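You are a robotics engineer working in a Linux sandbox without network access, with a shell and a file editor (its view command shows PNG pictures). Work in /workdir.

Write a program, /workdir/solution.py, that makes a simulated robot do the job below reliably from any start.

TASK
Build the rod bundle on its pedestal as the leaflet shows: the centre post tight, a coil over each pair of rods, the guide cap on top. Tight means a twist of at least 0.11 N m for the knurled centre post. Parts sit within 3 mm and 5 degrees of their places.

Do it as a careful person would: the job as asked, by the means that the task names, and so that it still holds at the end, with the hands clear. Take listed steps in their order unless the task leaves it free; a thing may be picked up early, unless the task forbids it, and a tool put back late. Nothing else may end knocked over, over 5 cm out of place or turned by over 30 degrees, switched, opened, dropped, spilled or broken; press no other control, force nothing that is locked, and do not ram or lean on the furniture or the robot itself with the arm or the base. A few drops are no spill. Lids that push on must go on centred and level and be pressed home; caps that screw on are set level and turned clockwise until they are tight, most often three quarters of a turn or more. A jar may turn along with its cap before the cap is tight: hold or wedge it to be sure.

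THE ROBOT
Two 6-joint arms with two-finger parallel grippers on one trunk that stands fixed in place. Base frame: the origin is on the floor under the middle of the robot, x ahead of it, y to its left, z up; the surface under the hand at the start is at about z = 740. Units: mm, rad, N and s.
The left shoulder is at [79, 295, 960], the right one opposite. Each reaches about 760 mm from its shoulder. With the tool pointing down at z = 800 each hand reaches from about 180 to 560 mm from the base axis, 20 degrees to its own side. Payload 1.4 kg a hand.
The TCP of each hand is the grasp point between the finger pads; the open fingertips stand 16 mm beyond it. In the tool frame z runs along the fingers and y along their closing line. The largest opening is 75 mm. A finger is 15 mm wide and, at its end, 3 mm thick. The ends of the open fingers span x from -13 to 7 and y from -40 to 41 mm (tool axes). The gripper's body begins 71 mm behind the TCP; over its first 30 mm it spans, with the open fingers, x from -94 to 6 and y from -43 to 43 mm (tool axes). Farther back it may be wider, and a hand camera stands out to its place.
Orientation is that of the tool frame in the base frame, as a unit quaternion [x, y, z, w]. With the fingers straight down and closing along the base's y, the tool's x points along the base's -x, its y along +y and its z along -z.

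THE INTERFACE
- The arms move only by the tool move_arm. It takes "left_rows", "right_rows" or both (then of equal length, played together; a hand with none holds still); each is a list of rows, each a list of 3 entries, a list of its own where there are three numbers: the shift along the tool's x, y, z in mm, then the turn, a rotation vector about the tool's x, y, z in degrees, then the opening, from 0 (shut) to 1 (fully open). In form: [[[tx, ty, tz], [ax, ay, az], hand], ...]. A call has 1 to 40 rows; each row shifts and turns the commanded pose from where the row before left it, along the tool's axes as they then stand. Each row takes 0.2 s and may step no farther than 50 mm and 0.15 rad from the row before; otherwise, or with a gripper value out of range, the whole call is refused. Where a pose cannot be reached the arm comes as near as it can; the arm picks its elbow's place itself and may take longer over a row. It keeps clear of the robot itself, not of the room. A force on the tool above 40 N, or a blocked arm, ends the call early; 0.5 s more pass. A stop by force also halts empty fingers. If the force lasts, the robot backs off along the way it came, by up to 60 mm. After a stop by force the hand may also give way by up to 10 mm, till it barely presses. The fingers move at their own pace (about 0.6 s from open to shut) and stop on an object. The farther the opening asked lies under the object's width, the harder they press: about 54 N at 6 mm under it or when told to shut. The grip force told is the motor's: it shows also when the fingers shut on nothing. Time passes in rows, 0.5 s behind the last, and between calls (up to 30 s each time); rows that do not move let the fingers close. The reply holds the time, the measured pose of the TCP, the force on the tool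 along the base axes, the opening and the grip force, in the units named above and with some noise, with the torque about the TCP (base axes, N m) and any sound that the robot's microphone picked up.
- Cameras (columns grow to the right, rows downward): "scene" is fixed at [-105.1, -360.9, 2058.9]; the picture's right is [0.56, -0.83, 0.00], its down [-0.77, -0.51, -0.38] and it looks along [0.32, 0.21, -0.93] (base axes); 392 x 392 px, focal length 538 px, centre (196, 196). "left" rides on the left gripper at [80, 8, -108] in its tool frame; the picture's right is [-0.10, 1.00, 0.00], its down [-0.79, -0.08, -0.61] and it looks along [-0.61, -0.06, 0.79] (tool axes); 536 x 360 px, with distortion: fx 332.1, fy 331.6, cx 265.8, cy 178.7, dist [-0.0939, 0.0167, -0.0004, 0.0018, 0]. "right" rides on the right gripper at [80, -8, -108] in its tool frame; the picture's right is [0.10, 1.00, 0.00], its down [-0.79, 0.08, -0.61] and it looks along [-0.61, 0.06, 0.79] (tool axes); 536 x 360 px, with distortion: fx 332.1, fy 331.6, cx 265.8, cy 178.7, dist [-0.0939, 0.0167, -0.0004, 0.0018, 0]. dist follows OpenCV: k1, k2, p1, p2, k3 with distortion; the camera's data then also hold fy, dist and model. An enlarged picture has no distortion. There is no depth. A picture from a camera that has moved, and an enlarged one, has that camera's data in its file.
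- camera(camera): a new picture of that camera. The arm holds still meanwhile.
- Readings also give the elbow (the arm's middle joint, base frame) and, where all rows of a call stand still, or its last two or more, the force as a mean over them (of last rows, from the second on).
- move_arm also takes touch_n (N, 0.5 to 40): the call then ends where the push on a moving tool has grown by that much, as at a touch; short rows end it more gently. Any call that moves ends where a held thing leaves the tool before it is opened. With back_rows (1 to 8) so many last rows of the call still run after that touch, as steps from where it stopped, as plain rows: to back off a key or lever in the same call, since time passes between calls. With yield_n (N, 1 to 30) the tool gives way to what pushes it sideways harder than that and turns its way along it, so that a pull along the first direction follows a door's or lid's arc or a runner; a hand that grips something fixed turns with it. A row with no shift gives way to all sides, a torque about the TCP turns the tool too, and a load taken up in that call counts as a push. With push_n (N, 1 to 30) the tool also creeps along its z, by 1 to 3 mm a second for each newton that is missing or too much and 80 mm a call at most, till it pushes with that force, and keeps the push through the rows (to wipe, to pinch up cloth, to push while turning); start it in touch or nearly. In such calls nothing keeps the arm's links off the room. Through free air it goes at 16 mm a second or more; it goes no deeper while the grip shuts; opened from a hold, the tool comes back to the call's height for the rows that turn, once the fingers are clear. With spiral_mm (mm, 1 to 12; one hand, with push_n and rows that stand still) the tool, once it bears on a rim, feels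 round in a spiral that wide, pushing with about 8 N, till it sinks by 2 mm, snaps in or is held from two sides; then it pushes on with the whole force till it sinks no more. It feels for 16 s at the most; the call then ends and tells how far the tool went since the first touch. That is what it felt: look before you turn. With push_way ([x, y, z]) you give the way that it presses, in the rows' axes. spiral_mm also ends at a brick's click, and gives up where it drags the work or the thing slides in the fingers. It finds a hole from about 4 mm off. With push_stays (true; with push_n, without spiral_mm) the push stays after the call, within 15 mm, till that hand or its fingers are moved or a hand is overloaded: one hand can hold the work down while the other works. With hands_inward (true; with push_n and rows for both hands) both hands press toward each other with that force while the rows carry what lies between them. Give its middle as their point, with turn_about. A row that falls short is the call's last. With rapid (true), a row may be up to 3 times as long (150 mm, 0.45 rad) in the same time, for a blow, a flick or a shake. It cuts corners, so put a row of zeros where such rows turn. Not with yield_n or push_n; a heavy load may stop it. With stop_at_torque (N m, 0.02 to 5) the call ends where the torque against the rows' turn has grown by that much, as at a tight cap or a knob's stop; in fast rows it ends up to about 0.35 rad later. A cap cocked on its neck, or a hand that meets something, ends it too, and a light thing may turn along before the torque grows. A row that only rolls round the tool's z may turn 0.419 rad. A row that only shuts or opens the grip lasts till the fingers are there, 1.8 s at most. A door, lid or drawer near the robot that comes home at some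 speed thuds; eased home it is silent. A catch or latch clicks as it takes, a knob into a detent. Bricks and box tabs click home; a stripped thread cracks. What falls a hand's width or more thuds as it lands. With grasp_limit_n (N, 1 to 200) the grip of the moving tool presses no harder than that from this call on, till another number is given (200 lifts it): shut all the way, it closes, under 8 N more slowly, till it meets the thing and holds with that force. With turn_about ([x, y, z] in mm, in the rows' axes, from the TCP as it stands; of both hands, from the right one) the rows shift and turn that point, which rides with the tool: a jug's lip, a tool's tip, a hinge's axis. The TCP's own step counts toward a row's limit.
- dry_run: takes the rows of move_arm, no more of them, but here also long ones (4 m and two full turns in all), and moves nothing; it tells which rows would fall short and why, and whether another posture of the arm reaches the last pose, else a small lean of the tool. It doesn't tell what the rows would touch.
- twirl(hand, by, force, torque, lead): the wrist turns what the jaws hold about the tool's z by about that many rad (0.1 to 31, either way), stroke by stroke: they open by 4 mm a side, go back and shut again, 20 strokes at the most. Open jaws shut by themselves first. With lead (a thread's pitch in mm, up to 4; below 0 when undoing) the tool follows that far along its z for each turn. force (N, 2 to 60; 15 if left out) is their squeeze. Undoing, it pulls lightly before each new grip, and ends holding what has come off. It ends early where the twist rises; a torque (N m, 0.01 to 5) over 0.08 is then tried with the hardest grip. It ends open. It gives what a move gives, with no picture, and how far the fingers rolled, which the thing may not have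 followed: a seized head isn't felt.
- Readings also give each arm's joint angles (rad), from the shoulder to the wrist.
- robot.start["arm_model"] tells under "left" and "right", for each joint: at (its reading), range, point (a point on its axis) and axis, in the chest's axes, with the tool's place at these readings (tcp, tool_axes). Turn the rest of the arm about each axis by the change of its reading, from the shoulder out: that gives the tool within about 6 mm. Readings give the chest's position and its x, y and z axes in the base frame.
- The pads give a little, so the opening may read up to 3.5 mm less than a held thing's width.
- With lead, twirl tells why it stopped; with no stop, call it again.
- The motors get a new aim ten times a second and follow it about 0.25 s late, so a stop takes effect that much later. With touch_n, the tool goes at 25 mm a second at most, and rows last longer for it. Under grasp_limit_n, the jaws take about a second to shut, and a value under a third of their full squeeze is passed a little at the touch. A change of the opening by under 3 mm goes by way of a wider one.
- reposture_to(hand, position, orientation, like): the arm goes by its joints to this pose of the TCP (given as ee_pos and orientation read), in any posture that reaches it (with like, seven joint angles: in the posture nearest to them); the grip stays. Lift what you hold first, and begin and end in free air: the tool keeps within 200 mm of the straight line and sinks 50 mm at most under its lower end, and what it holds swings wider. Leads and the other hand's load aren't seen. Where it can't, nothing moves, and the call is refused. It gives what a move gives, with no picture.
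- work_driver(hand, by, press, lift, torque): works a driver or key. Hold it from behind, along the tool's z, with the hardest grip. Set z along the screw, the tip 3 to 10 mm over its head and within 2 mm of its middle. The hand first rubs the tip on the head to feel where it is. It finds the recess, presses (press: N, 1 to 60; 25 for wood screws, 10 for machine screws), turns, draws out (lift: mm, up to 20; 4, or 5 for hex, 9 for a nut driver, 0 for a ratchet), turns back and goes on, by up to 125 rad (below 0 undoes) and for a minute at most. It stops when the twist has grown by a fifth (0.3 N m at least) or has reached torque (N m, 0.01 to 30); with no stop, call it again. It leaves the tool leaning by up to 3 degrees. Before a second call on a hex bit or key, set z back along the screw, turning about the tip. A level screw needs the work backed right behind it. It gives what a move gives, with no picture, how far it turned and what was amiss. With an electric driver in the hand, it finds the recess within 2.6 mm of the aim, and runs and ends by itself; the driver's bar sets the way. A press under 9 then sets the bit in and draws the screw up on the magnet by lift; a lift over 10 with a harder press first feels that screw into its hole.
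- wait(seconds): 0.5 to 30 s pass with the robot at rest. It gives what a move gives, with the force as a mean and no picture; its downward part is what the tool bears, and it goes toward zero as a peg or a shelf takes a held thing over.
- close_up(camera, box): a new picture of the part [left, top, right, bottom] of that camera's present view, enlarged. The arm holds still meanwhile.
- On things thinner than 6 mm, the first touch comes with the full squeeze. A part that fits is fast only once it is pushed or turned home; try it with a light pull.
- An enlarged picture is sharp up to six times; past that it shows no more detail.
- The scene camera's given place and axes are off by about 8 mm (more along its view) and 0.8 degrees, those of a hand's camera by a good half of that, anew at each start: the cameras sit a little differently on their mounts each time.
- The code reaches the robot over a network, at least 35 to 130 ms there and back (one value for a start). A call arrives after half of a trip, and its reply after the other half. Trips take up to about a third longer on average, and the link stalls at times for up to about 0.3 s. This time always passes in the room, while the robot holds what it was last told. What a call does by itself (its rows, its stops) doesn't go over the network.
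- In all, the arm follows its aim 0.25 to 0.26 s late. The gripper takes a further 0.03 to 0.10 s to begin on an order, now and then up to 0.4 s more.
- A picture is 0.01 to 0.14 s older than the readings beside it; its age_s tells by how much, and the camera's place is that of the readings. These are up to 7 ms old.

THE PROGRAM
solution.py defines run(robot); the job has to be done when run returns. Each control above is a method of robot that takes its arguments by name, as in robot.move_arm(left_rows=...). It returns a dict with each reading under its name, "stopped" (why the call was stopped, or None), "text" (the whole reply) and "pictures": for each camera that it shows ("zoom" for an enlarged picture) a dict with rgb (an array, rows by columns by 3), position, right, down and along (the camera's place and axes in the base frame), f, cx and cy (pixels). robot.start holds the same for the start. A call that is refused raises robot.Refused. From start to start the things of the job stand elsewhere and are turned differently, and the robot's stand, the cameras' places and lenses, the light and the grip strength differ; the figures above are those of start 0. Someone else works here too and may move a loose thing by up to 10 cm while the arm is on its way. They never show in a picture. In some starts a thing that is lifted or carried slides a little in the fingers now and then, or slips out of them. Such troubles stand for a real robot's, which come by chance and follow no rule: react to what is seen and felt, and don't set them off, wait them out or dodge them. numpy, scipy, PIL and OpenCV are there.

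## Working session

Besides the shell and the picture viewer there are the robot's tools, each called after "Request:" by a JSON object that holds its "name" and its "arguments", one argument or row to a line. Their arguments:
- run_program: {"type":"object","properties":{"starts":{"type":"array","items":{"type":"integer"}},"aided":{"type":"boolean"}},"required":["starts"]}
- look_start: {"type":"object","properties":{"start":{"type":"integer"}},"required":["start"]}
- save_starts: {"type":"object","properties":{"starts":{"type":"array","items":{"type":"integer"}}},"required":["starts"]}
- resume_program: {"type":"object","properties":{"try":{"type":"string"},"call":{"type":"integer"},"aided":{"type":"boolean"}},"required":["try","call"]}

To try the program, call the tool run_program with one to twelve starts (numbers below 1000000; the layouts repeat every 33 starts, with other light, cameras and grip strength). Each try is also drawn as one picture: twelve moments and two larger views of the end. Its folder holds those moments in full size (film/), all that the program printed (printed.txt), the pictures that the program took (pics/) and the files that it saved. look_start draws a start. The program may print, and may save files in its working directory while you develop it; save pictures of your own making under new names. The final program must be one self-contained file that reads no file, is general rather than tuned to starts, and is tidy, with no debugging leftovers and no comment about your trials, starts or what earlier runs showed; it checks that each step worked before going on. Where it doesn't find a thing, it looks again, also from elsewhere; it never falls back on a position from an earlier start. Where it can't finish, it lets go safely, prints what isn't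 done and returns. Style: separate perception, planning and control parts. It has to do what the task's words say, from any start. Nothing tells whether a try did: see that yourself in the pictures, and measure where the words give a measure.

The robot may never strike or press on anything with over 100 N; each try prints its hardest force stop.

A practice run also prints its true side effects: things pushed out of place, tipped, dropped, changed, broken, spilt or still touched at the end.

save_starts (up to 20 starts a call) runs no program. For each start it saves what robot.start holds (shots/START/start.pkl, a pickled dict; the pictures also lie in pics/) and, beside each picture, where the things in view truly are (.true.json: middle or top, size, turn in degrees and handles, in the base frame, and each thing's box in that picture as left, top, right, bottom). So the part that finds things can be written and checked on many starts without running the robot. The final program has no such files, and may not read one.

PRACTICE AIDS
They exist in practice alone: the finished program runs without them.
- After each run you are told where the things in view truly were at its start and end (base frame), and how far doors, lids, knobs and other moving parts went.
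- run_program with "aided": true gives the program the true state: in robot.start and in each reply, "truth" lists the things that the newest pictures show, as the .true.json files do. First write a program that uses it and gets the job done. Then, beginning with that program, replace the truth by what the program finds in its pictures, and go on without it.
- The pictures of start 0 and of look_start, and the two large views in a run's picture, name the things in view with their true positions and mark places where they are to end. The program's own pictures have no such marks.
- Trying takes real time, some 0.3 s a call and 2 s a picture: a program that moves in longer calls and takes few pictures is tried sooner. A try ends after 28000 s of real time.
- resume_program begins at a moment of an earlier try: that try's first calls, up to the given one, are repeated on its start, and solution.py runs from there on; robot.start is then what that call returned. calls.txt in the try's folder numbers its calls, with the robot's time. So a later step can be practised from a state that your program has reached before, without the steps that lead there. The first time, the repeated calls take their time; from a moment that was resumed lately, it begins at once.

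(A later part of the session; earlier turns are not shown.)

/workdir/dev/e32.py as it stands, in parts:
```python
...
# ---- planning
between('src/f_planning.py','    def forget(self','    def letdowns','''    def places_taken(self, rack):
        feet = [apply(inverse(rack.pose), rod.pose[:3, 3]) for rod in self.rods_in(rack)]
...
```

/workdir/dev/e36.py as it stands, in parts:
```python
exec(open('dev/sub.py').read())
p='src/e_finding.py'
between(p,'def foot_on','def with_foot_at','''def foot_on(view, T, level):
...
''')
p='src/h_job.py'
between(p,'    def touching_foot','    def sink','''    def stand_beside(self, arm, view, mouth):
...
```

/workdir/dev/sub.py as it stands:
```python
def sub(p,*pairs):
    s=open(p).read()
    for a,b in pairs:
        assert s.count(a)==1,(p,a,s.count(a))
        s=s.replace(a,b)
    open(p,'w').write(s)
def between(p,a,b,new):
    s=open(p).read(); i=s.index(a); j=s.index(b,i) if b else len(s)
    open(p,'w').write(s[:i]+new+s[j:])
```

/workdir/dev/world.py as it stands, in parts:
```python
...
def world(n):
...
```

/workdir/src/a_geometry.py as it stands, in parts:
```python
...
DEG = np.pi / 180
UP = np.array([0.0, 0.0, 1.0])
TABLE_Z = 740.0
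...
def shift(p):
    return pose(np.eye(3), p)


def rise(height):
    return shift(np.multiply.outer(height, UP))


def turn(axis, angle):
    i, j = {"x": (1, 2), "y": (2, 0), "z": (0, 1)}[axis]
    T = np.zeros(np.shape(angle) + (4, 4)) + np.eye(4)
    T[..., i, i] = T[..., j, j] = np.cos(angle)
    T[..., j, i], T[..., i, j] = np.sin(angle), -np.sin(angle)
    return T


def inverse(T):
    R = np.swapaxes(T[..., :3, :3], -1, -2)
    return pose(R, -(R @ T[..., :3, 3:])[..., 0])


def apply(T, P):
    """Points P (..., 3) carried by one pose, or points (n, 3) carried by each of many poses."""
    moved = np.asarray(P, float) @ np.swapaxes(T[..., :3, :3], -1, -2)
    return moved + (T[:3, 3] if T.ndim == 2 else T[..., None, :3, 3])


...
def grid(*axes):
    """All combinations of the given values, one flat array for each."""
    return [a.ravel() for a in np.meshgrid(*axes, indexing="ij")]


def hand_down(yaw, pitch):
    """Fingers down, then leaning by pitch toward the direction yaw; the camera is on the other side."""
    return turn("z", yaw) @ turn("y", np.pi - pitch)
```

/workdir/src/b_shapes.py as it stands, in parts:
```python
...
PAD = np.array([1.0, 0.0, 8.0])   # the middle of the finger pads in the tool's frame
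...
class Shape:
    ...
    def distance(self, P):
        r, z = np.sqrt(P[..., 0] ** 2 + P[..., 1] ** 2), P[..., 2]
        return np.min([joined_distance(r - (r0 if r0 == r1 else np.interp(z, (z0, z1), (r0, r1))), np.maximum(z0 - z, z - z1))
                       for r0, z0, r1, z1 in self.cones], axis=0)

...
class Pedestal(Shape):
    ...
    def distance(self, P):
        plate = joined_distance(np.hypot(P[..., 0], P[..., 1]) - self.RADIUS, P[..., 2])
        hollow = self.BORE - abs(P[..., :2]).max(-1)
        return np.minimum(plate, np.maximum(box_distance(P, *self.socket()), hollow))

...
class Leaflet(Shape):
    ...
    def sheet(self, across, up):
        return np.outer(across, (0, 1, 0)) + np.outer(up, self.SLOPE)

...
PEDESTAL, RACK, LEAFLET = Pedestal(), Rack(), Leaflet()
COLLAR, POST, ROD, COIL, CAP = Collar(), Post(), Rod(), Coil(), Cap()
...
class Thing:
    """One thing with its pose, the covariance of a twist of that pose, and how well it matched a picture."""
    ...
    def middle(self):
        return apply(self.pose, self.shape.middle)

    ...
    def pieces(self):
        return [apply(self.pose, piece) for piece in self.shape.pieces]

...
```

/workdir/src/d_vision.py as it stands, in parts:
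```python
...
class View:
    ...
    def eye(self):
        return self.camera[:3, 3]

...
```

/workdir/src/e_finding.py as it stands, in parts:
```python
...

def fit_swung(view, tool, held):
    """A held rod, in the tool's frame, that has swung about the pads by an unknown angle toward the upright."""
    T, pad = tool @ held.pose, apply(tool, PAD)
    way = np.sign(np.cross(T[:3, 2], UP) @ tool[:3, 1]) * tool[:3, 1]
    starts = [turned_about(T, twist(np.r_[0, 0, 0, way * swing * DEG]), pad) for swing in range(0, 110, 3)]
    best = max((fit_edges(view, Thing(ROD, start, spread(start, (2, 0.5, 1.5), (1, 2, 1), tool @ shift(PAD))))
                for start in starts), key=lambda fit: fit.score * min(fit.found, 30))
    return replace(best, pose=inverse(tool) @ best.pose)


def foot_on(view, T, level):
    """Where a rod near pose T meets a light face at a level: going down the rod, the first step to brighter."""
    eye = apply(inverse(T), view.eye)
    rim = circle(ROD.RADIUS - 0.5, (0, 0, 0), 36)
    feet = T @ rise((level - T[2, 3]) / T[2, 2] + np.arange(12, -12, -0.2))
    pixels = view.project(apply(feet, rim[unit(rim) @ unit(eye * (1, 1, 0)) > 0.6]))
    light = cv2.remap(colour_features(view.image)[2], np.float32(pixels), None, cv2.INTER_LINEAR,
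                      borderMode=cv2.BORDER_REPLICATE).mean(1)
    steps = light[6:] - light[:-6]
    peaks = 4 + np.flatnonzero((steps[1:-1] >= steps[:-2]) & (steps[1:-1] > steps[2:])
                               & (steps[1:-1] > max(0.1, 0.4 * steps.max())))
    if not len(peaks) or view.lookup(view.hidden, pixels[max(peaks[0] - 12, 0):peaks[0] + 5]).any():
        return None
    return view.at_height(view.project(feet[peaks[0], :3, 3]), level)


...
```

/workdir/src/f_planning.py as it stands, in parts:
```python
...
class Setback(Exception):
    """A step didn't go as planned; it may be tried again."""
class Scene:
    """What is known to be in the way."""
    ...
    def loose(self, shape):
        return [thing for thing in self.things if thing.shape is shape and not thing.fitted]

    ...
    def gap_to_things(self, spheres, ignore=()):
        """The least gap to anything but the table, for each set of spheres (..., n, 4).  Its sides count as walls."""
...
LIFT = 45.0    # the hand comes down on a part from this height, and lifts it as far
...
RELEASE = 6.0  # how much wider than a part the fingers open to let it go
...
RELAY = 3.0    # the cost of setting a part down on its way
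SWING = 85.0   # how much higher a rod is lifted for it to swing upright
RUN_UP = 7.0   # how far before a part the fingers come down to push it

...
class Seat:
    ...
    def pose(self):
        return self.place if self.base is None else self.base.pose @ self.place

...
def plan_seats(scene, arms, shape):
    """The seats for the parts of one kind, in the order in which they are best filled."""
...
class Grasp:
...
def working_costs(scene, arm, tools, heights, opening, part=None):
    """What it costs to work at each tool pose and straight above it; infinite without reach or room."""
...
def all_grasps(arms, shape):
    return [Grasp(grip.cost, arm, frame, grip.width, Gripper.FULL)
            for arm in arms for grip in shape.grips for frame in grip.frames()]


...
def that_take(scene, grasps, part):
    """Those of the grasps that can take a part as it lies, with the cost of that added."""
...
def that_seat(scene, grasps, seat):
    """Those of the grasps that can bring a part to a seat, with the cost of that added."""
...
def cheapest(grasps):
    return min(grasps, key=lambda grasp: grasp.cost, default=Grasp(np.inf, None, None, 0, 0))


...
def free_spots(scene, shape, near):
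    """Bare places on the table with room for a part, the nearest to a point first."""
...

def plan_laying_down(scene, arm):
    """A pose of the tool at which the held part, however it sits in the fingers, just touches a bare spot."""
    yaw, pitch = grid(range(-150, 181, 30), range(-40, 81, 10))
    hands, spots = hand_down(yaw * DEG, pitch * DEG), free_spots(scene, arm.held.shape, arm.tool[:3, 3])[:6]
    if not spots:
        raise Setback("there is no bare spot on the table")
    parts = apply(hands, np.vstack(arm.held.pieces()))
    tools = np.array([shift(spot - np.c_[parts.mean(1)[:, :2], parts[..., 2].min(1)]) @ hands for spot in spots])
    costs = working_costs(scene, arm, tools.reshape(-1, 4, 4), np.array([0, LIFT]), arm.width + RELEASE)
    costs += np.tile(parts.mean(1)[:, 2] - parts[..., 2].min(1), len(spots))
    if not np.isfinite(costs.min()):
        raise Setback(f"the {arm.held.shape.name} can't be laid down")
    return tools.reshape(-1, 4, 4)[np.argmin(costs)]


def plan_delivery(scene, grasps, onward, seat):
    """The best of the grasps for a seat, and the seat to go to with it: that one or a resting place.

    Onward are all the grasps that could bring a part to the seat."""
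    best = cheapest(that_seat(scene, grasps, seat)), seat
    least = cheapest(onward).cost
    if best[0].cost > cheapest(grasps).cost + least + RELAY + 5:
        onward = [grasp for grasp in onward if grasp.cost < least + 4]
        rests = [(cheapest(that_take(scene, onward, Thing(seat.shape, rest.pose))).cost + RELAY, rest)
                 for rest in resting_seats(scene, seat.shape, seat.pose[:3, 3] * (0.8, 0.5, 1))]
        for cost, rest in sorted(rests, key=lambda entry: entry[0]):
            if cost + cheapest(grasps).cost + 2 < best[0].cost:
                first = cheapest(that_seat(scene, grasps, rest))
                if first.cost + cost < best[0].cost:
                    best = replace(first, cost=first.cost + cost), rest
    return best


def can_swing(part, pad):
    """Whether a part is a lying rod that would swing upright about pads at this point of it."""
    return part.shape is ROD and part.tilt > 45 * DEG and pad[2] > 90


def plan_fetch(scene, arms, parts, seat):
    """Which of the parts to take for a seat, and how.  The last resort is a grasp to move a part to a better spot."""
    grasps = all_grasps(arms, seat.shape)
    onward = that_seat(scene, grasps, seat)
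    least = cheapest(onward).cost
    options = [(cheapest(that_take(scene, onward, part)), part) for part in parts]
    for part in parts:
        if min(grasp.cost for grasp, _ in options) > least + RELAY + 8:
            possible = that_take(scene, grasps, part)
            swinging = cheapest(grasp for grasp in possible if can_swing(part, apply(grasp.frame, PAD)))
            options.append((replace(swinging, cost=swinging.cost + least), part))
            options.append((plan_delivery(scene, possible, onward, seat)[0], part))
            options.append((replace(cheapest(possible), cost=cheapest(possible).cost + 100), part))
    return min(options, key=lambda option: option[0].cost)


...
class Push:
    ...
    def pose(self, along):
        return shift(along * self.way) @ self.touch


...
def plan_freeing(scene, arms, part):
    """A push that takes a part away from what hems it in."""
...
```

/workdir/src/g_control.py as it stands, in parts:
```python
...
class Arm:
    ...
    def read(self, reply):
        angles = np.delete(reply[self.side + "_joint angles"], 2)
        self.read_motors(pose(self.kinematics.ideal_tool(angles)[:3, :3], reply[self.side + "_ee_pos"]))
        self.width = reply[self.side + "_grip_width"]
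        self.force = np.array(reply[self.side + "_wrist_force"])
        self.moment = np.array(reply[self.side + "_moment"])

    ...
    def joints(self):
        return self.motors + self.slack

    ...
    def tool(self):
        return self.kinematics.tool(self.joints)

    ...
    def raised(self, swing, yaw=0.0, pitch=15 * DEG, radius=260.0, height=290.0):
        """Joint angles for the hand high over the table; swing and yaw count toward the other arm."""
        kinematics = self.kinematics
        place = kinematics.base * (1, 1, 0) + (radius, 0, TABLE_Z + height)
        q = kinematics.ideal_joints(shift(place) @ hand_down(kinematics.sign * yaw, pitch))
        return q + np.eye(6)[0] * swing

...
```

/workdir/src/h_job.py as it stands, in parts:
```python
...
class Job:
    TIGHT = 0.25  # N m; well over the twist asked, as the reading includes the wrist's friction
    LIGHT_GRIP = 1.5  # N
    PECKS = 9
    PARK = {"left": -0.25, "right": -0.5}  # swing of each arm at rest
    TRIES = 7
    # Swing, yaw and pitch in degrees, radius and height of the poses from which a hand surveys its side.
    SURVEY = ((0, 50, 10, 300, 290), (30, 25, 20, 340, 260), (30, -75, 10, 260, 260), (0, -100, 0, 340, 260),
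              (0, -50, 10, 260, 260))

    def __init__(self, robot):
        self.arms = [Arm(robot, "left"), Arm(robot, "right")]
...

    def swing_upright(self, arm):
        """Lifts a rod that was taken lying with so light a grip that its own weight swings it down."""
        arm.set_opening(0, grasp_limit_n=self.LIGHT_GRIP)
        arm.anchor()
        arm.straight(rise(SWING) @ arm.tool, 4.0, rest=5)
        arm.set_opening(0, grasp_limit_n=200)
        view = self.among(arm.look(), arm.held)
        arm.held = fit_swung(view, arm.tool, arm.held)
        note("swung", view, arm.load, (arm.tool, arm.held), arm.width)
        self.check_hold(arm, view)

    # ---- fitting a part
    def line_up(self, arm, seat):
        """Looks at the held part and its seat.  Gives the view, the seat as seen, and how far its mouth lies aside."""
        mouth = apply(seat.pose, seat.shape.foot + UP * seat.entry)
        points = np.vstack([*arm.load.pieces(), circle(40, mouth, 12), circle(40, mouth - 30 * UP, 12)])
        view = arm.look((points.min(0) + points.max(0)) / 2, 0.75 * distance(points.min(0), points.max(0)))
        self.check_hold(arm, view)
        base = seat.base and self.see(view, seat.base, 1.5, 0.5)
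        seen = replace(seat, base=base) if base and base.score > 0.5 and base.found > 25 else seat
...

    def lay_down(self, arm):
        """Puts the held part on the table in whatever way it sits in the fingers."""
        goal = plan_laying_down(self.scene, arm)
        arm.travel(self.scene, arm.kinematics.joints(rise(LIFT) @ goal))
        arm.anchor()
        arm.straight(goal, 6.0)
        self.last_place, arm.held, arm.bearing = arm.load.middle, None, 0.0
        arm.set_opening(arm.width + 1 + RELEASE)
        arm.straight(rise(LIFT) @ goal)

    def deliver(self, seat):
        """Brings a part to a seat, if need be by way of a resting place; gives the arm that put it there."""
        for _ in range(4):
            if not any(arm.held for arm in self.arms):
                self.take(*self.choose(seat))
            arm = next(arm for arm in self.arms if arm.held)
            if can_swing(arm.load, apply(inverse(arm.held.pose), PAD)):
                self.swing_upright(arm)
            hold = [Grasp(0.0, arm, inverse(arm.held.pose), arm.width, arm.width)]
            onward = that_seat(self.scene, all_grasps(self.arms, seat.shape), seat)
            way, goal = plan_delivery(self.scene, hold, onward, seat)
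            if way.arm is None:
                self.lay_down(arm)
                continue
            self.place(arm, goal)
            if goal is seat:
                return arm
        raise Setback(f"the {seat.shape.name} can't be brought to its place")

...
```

```bash
cd /workdir && cat > dev/e37.py <<'E'
exec(open('dev/sub.py').read())
p='src/f_planning.py'
between(p,'def can_swing','def plan_fetch','')
sub(p,('''            swinging = cheapest(grasp for grasp in possible if can_swing(part, apply(grasp.frame, PAD)))
            options.append((replace(swinging, cost=swinging.cost + least), part))
''',''),
('''SWING = 85.0   # how much higher a rod is lifted for it to swing upright
''',''))
between(p,'def plan_laying_down','def plan_delivery','''def plan_laying_down(scene, arm, onward=()):
    """A pose of the tool at which the held part, however it sits in the fingers, just touches a bare spot.

    If it can be, the part then lies so that one of the onward grasps can take it."""
    shape = arm.held.shape
    yaw, pitch = grid(range(-150, 181, 30), range(-40, 81, 5))
    hands = hand_down(yaw * DEG, pitch * DEG)
    parts = apply(hands, np.vstack(arm.held.pieces()))
    heights = parts.mean(1)[:, 2] - parts[..., 2].min(1)
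    spots = free_spots(scene, shape, (arm.tool[:3, 3] + (280, 0, TABLE_Z)) / 2)[:8]
    if not spots:
        raise Setback("there is no bare spot on the table")
    tools = np.vstack([shift(spot - np.c_[parts.mean(1)[:, :2], parts[..., 2].min(1)]) @ hands for spot in spots])
    costs = np.tile(heights - heights.min(), len(spots))
    low = costs < 25
    costs[low] += working_costs(scene, arm, tools[low], np.array([0, LIFT]), arm.width + RELEASE)
    costs[~low] = np.inf
    best = [i for i in np.argsort(costs)[:60] if costs[i] < costs.min() + 8]
    if not best:
        raise Setback(f"the {shape.name} can't be laid down")
    after = [min(cheapest(that_take(scene, onward, Thing(shape, tools[i] @ arm.held.pose))).cost, 60) for i in best]
    return tools[best[np.argmin(costs[best] + after)]]


''')
p='src/h_job.py'
between(p,'    def swing_upright','    # ---- fitting a part','')
sub(p,('''    LIGHT_GRIP = 1.5  # N
''',''),
('''            if can_swing(arm.load, apply(inverse(arm.held.pose), PAD)):
                self.swing_upright(arm)
''',''),
('''    def lay_down(self, arm):''','''    def lay_down(self, arm, onward=()):'''),
('goal = plan_laying_down(self.scene, arm)','goal = plan_laying_down(self.scene, arm, onward)'),
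('''                self.lay_down(arm)
                continue''','''                self.lay_down(arm, onward)
                continue'''))
p='src/e_finding.py'
between(p,'def fit_swung','def foot_on','')
E
python dev/e37.py; cat > dev/q3.py <<'E'
exec(open('/workdir/dev/world.py').read())
def note(*a): pass
def stage(n,k):
    job=world(n); sc=job.scene; arms=job.arms
    for a in arms: a.opening=a.width=6.5; a.motors=a.raised(0.)
    for sh in (COLLAR,POST):
        s=plan_seats(sc,arms,sh)[0]; sc.things.remove(sc.loose(sh)[0]); sc.things.append(Thing(sh,s.pose,fitted=True))
    seats=plan_seats(sc,arms,ROD)
    x,y=grid(np.arange(180,700,10),np.arange(-600,600,10)); C=np.c_[x,y,0*x+TABLE_Z]
    sc.spots=np.c_[C,np.minimum(x-170,80)]
    for s in seats[:k]:
        sc.things.remove(sc.loose(ROD)[0]); sc.things.append(Thing(ROD,s.pose,fitted=True))
    r=sc.loose(ROD)[0]; sc.things.remove(r)
    return job,seats,r
def drop(sc,rng,a,b):
    for _ in range(200):
        h=rng.uniform(0,2*np.pi); c=a+(b-a)*rng.uniform(); c=c+70*np.array([np.cos(h),np.sin(h),0])+rng.normal(0,15,3)
        for z in (TABLE_Z,RACK.TOP):
            T=shift((c[0],c[1],z+3.7))@turn('z',h)@turn('y',90*DEG)@rise(-60.)
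            if z>TABLE_Z and sc.loose(RACK)[0].distance(apply(T,UP*60))>4: continue
            if sc.gap_to_things(np.c_[apply(T,np.outer(np.arange(0,121,5),UP)),np.full(25,3.)][None])[0]>0: return Thing(ROD,T)
def chain(job,seat,part):
    sc,arms=job.scene,job.arms; out=[]; total=0
    sc.things.append(part)
    for step in range(4):
        g,_=plan_fetch(sc,arms,[part],seat)
        if g.arm is None:
            p=plan_freeing(sc,arms,part)
            if p.arm is None: return out+['STUCK']
            part.pose=shift(p.way*p.length)@part.pose; out.append('push'); continue
        arm=g.arm; sc.things.remove(part); arm.held=Thing(ROD,inverse(g.frame),np.eye(6)); arm.motors=arm.kinematics.joints(rise(LIFT)@part.pose@g.frame)
        onward=that_seat(sc,all_grasps(arms,ROD),seat)
        way,goal=plan_delivery(sc,[Grasp(0.,arm,g.frame,6.5,6.5)],onward,seat)
        z=g.frame[:3,2]; pit=np.arctan2(np.hypot(z[0],z[1]),-z[2])/DEG*(1 if g.frame[2,0]<=0 else -1)
        if way.arm is None:
            try: part=Thing(ROD,plan_laying_down(sc,arm,onward)@arm.held.pose)
            except Setback as e: return out+['NOLAY']
            out.append(f'lay({arm.side[0]}{pit:.0f})')
        elif goal is seat: arm.held=None; return out+[f'seat({arm.side[0]}{pit:.0f} h{apply(g.frame,PAD)[2]:.0f} c{g.cost:.0f})']
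        else: part=Thing(ROD,goal.pose); out.append(f'rack({arm.side[0]}{pit:.0f} c{g.cost:.0f})')
        arm.held=None; sc.things.append(part)
    return out+['LOOP']
if __name__=='__main__':
    rng=np.random.default_rng(int(sys.argv[1]))
    for i in range(int(sys.argv[2])):
        n=int(rng.integers(33)); k=int(rng.integers(8)); job,seats,r=stage(n,k); t=time.time()
        part=drop(job.scene,rng,r.middle,seats[k].pose[:3,3])
        print(n,k,part.middle.round(0),round(np.arctan2(part.pose[1,2],part.pose[0,2])/DEG),end=' ')
        print(chain(job,seats[k],part),round(time.time()-t),flush=True)
E
(timeout 500 python dev/q3.py 1 25 > /tmp/a.txt 2>&1 &  timeout 500 python dev/q3.py 2 25 > /tmp/b.txt 2>&1; wait); cat /tmp/a.txt /tmp/b.txt
```

```text
15 4 [461. 211. 744.] -18 ['lay(l90)', 'seat(l64 h44 c14)'] 34
9 6 [443. 132. 744.] 147 ['seat(l-50 h107 c16)'] 4
26 2 [509. 260. 744.] 73 ['STUCK'] 7
3 7 [433. 265. 744.] 69 ['STUCK'] 6
10 3 [442.  56. 744.] 99 ['STUCK'] 7
32 2 [424.  58. 744.] 64 ['STUCK'] 10
20 0 [426.   8. 744.] -132 ['seat(r-50 h107 c16)'] 3
29 6 [395. 148. 744.] 131 ['STUCK'] 8
13 2 [406.  81. 744.] 113 ['seat(l-50 h107 c17)'] 3
5 6 [562.  -2. 744.] -13 ['lay(r130)', 'seat(l64 h44 c14)'] 22
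30 3 [443.  -8. 744.] 137 ['seat(r-50 h89 c17)'] 4
19 7 [411.  16. 744.] 161 ['seat(r-50 h71 c15)'] 6
4 4 [299.  62. 744.] 140 ['seat(r-60 h45 c19)'] 6
2 4 [434. 131. 744.] 56 ['STUCK'] 7
14 1 [489. 212. 744.] 17 ['STUCK'] 7
32 7 [429.  63. 744.] 94 ['lay(l-80)', 'seat(l64 h44 c14)'] 29
17 5 [418.  78. 744.] -142 ['seat(r-50 h107 c16)'] 4
8 3 [455. 184. 744.] 7 ['lay(l90)', 'seat(l64 h44 c14)'] 28
29 7 [387. 218. 744.] 114 ['STUCK'] 5
16 7 [562. 241. 744.] 42 ['lay(l116)', 'seat(l64 h44 c14)'] 24
17 4 [446.  40. 744.] -111 ['STUCK'] 9
13 5 [461. 102. 744.] 100 ['STUCK'] 10
26 4 [572. 185. 744.] -12 ['push', 'lay(l116)', 'seat(l64 h44 c14)'] 25
31 4 [481. 126. 744.] -137 ['seat(l-50 h107 c16)'] 5
6 4 [525. 180. 744.] 96 ['seat(l-50 h107 c16)'] 4
27 2 [416.  80. 744.] 68 ['STUCK'] 10
8 1 [328. 193. 744.] -110 ['seat(r-50 h107 c16)'] 5
17 5 [511.   8. 744.] -50 ['push', 'seat(r80 h101 c33)'] 11
14 3 [457. 186. 744.] 71 ['STUCK'] 7
28 6 [415. 111. 744.] 36 ['STUCK'] 8
14 7 [525.  94. 744.] -62 ['lay(l116)', 'seat(l64 h44 c14)'] 31
8 2 [442. 181. 744.] 18 ['lay(l103)', 'seat(l64 h44 c15)'] 26
28 1 [401. 111. 744.] 76 ['STUCK'] 13
22 7 [516. 150. 744.] 31 ['lay(l116)', 'seat(l64 h44 c14)'] 25
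19 6 [441.  -6. 744.] 169 ['seat(r-50 h89 c15)'] 4
23 1 [519. 111. 744.] 55 ['STUCK'] 7
3 5 [474. 211. 744.] -10 ['push', 'lay(l116)', 'seat(r64 h44 c13)'] 33
28 5 [451. 129. 744.] 69 ['STUCK'] 8
30 2 [545. -34. 744.] -10 ['lay(r116)', 'seat(r64 h44 c14)'] 18
3 0 [349. 157. 744.] -144 ['seat(l-50 h89 c16)'] 5
10 2 [499.  85. 744.] 32 ['STUCK'] 6
5 1 [405.  15. 744.] -171 ['seat(r-50 h89 c15)'] 3
26 5 [540. 279. 744.] 57 ['STUCK'] 4
22 2 [400. 159. 744.] 151 ['seat(l-50 h107 c15)'] 3
7 2 [445.  14. 744.] 18 ['seat(l90 h82 c37)'] 4
14 7 [351.  56. 744.] -161 ['seat(r-50 h71 c17)'] 8
20 1 [522. 154. 744.] 88 ['seat(l64 h104 c24)'] 4
17 5 [514. -15. 744.] -40 ['lay(l116)', 'seat(l64 h44 c14)'] 27
12 6 [489. 119. 744.] 47 ['seat(l80 h101 c32)'] 8
30 4 [570. 135. 744.] 47 ['lay(l116)', 'seat(l64 h44 c13)'] 13
```

```bash
cd /workdir && sed -i 's/k=int(rng.integers(8))/k=7/' dev/q3.py && (timeout 560 python dev/q3.py 1 25 > /tmp/a.txt 2>&1 &  timeout 560 python dev/q3.py 2 25 > /tmp/b.txt 2>&1; wait); cat /tmp/a.txt /tmp/b.txt
```

```text
15 7 [454. 111. 744.] -18 ['lay(l116)', 'seat(l64 h44 c14)'] 28
16 7 [434. 125. 744.] -166 ['seat(r-50 h89 c18)'] 6
32 7 [373.  65. 744.] 145 ['seat(r-60 h105 c17)'] 7
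4 7 [412. 178. 744.] 100 ['STUCK'] 7
15 7 [420. 207. 744.] 69 ['STUCK'] 7
25 7 [483.  72. 744.] 170 ['seat(l-70 h67 c24)'] 5
13 7 [466.  92. 744.] 101 ['STUCK'] 7
27 7 [438. -20. 744.] 54 ['lay(l-60)', 'seat(l64 h44 c14)'] 28
29 7 [449.  68. 744.] -63 ['seat(r-50 h47 c23)'] 6
0 7 [435. 106. 744.] 64 ['STUCK'] 7
20 7 [515.  65. 744.] 73 ['STUCK'] 6
3 7 [435. 254. 744.] 77 ['STUCK'] 8
29 7 [332. 127. 744.] -171 ['seat(l-50 h47 c21)'] 7
25 7 [634.   6. 744.] -55 ['lay(l130)', 'seat(r64 h44 c14)'] 22
31 7 [452.  62. 744.] -172 ['seat(r-50 h107 c16)'] 4
7 7 [379.  39. 744.] 103 ['lay(l-60)', 'seat(l64 h44 c14)'] 28
12 7 [344. 116. 744.] 161 ['seat(r64 h44 c16)'] 5
0 7 [366.  46. 744.] -140 ['seat(r-60 h45 c22)'] 9
19 7 [515.  90. 744.] 99 ['STUCK'] 7
5 7 [416. -20. 744.] -167 ['seat(r-50 h89 c16)'] 5
11 7 [517. 137. 744.] 29 ['lay(l116)', 'seat(l64 h44 c14)'] 32
22 7 [447. 224. 744.] 114 ['STUCK'] 7
16 7 [562. 241. 744.] 42 ['lay(l116)', 'seat(l64 h44 c14)'] 23
31 7 [428.  40. 744.] 180 ['seat(r-50 h107 c16)'] 2
18 7 [391. 104. 744.] 139 ['seat(l-50 h107 c17)'] 4
27 7 [324. -14. 744.] 107 ['seat(r64 h44 c17)'] 7
8 7 [447. 248. 744.] 68 ['seat(l64 h104 c24)'] 5
8 7 [445. 269. 744.] 78 ['seat(l-70 h103 c30)'] 6
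4 7 [366.  51. 744.] -143 ['seat(r-50 h47 c19)'] 7
9 7 [413.  84. 744.] 176 ['seat(r-50 h89 c16)'] 5
14 7 [550. 179. 744.] 40 ['lay(l116)', 'seat(l64 h44 c14)'] 31
7 7 [351.  46. 744.] 140 ['seat(r-50 h89 c17)'] 8
1 7 [472. 222. 744.] 87 ['STUCK'] 6
27 7 [356. -15. 744.] 106 ['seat(l-50 h107 c20)'] 5
23 7 [448.  41. 744.] 169 ['seat(r-50 h89 c16)'] 4
30 7 [525.  32. 744.] 83 ['STUCK'] 6
26 7 [604. 288. 744.] 54 ['lay(l116)', 'seat(l64 h44 c14)'] 27
28 7 [474.  12. 744.] -24 ['lay(l116)', 'seat(l64 h44 c14)'] 27
21 7 [557.  65. 744.] 18 ['lay(l116)', 'seat(l64 h44 c14)'] 25
14 7 [351.  56. 744.] -161 ['seat(r-50 h71 c17)'] 5
29 7 [371. 197. 744.] 132 ['seat(l-50 h107 c18)'] 8
11 7 [445. 159. 744.] 109 ['STUCK'] 9
25 7 [502.  82. 744.] 168 ['seat(r-50 h71 c19)'] 5
1 7 [519. 115. 744.] -33 ['lay(l116)', 'seat(r64 h44 c14)'] 29
21 7 [449.  70. 744.] 144 ['seat(l-50 h107 c20)'] 5
30 7 [500.  15. 744.] 98 ['STUCK'] 6
22 7 [421. 154. 744.] 134 ['seat(l-50 h107 c18)'] 7
27 7 [358.  11. 744.] 159 ['seat(r-60 h87 c17)'] 7
27 7 [381.   4. 744.] 147 ['seat(r-50 h107 c17)'] 5
12 7 [361.  69. 744.] -175 ['seat(r-50 h71 c16)'] 5
```

```bash
cd /workdir && cat > dev/q4.py <<'E'
__name__='x'
exec(open('/workdir/dev/q3.py').read())
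ims=[]
for n,x,y,h in [(4,412,178,100),(15,420,207,69),(13,466,92,101),(0,435,106,64),(20,515,65,73),(3,435,254,77),(19,515,90,99),(22,447,224,114),(1,472,222,87),(30,525,32,83),(11,445,159,109),(30,500,15,98)]:
    job,seats,r=stage(n,7); sc=job.scene
    part=Thing(ROD,shift((x,y,743.7))@turn('z',h*DEG)@turn('y',90*DEG)@rise(-60.)); sc.things.append(part)
    im=np.full((400,400,3),255,'uint8')
    for t in sc.things:
        for p in t.pieces():
            q=np.c_[200-(p[:,1]-y),200-(p[:,0]-x)]; cv2.polylines(im,[cv2.convexHull(np.int32(q))],True,(255,0,0) if t is part else (0,0,0))
    G=[g for g in all_grasps(job.arms,ROD) if g.cost>=2]
    E=Scene(); E.bounds=sc.bounds
    print(n,len(that_take(sc,G,part)),len(that_take(E,G,part)))
    ims.append(im)
sheet(ims,4)
E
python dev/q4.py
```

```text
Traceback (most recent call last):
  File "/workdir/dev/q4.py", line 2, in <module>
    exec(open('/workdir/dev/q3.py').read())
    ~~~~^^^^^^^^^^^^^^^^^^^^^^^^^^^^^^^^^^^
  File "<string>", line 1, in <module>
  File "<string>", line 1, in <module>
  File "<string>", line 2, in <module>
  File "/workdir/src/f_planning.py", line 316, in <module>
    @dataclass
     ^^^^^^^^^
AttributeError: 'NoneType' object has no attribute '__dict__'. Did you mean: '__dir__'?
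```

View /workdir/v/a.png

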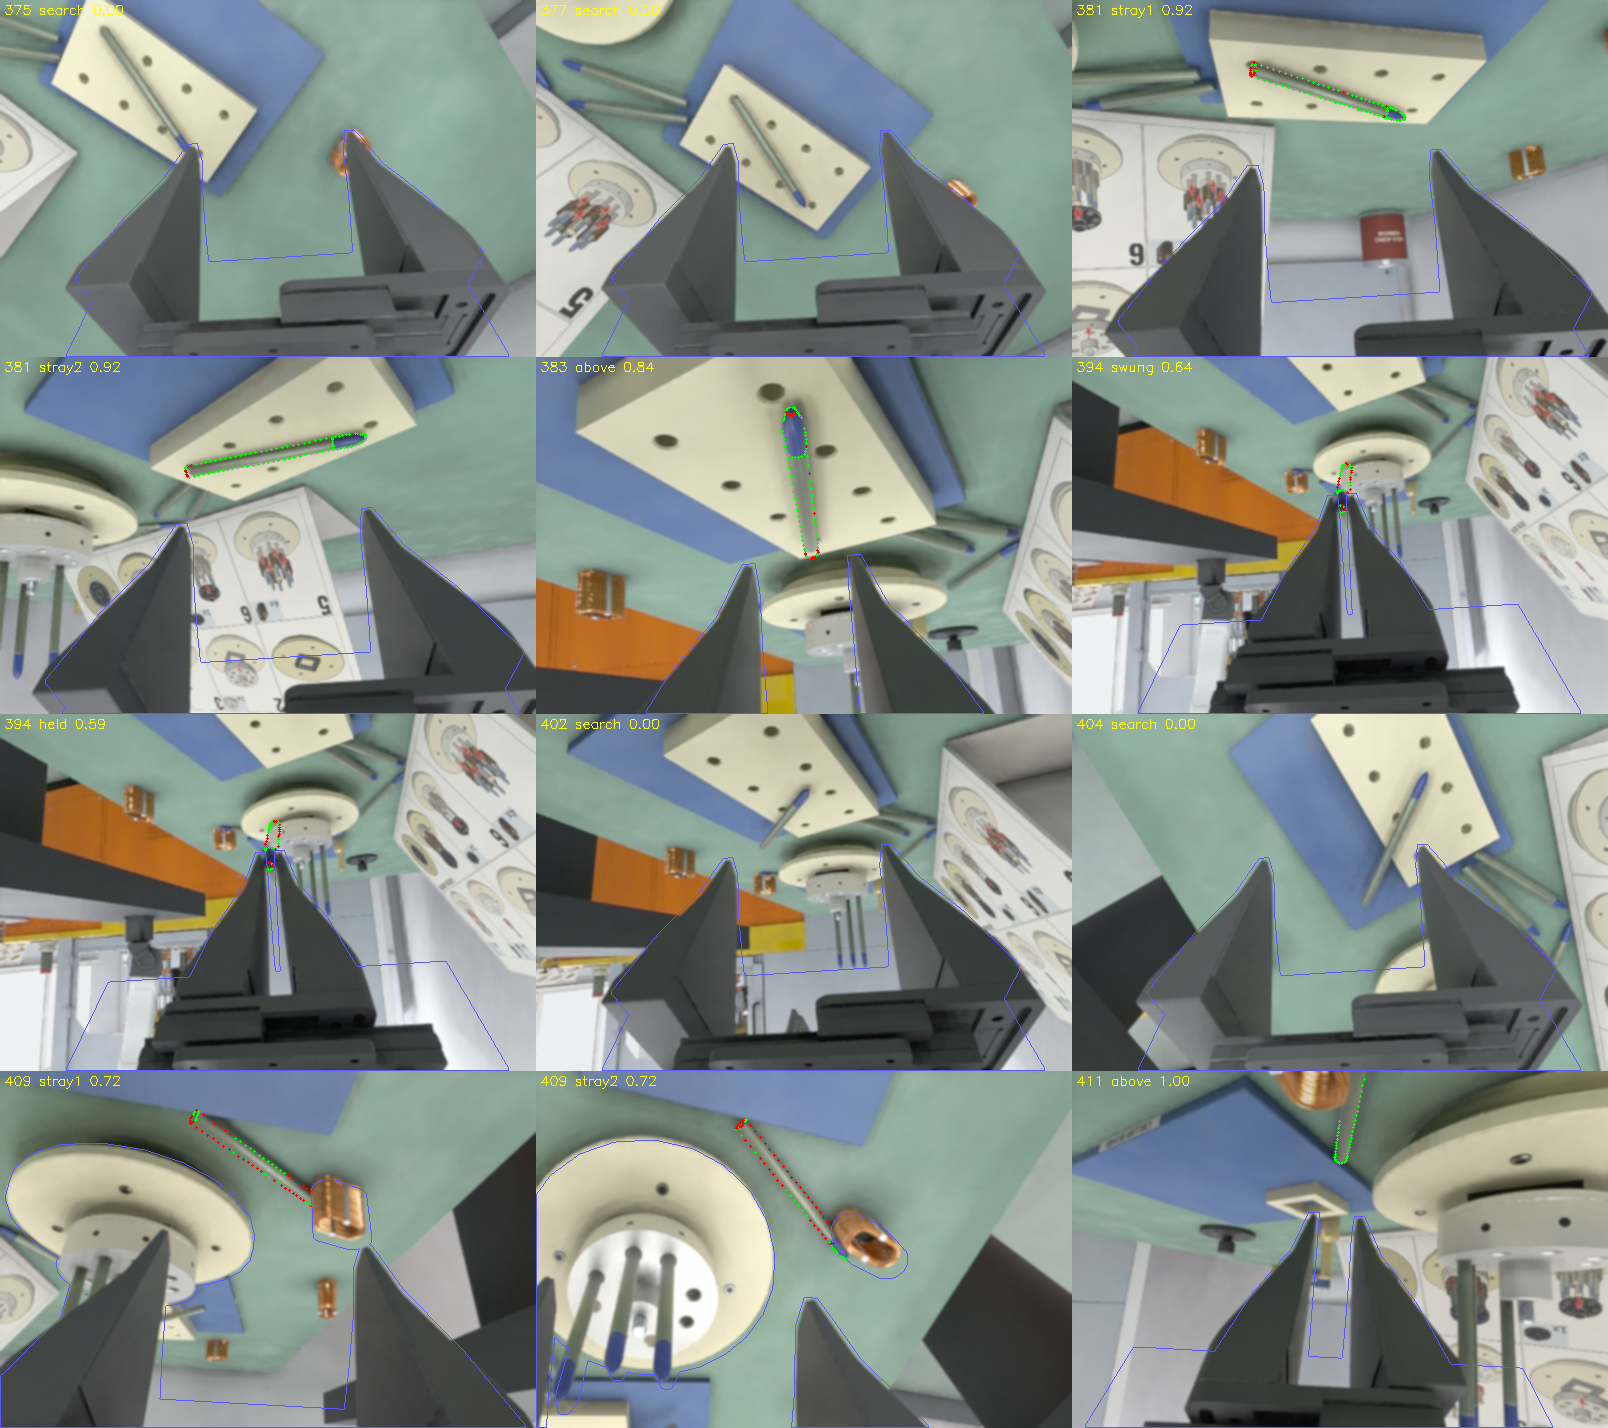

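```bash
cd /workdir && sed -i "1d" dev/q4.py && sed -i "s/^if __name__=='__main__':/if len(sys.argv)>2:/" dev/q3.py && python dev/q4.py
```

```text
4 0 58
15 0 72
13 0 41
0 0 82
20 0 58
3 0 69
19 0 31
22 0 41
1 0 69
30 0 40
11 0 38
30 0 42
```

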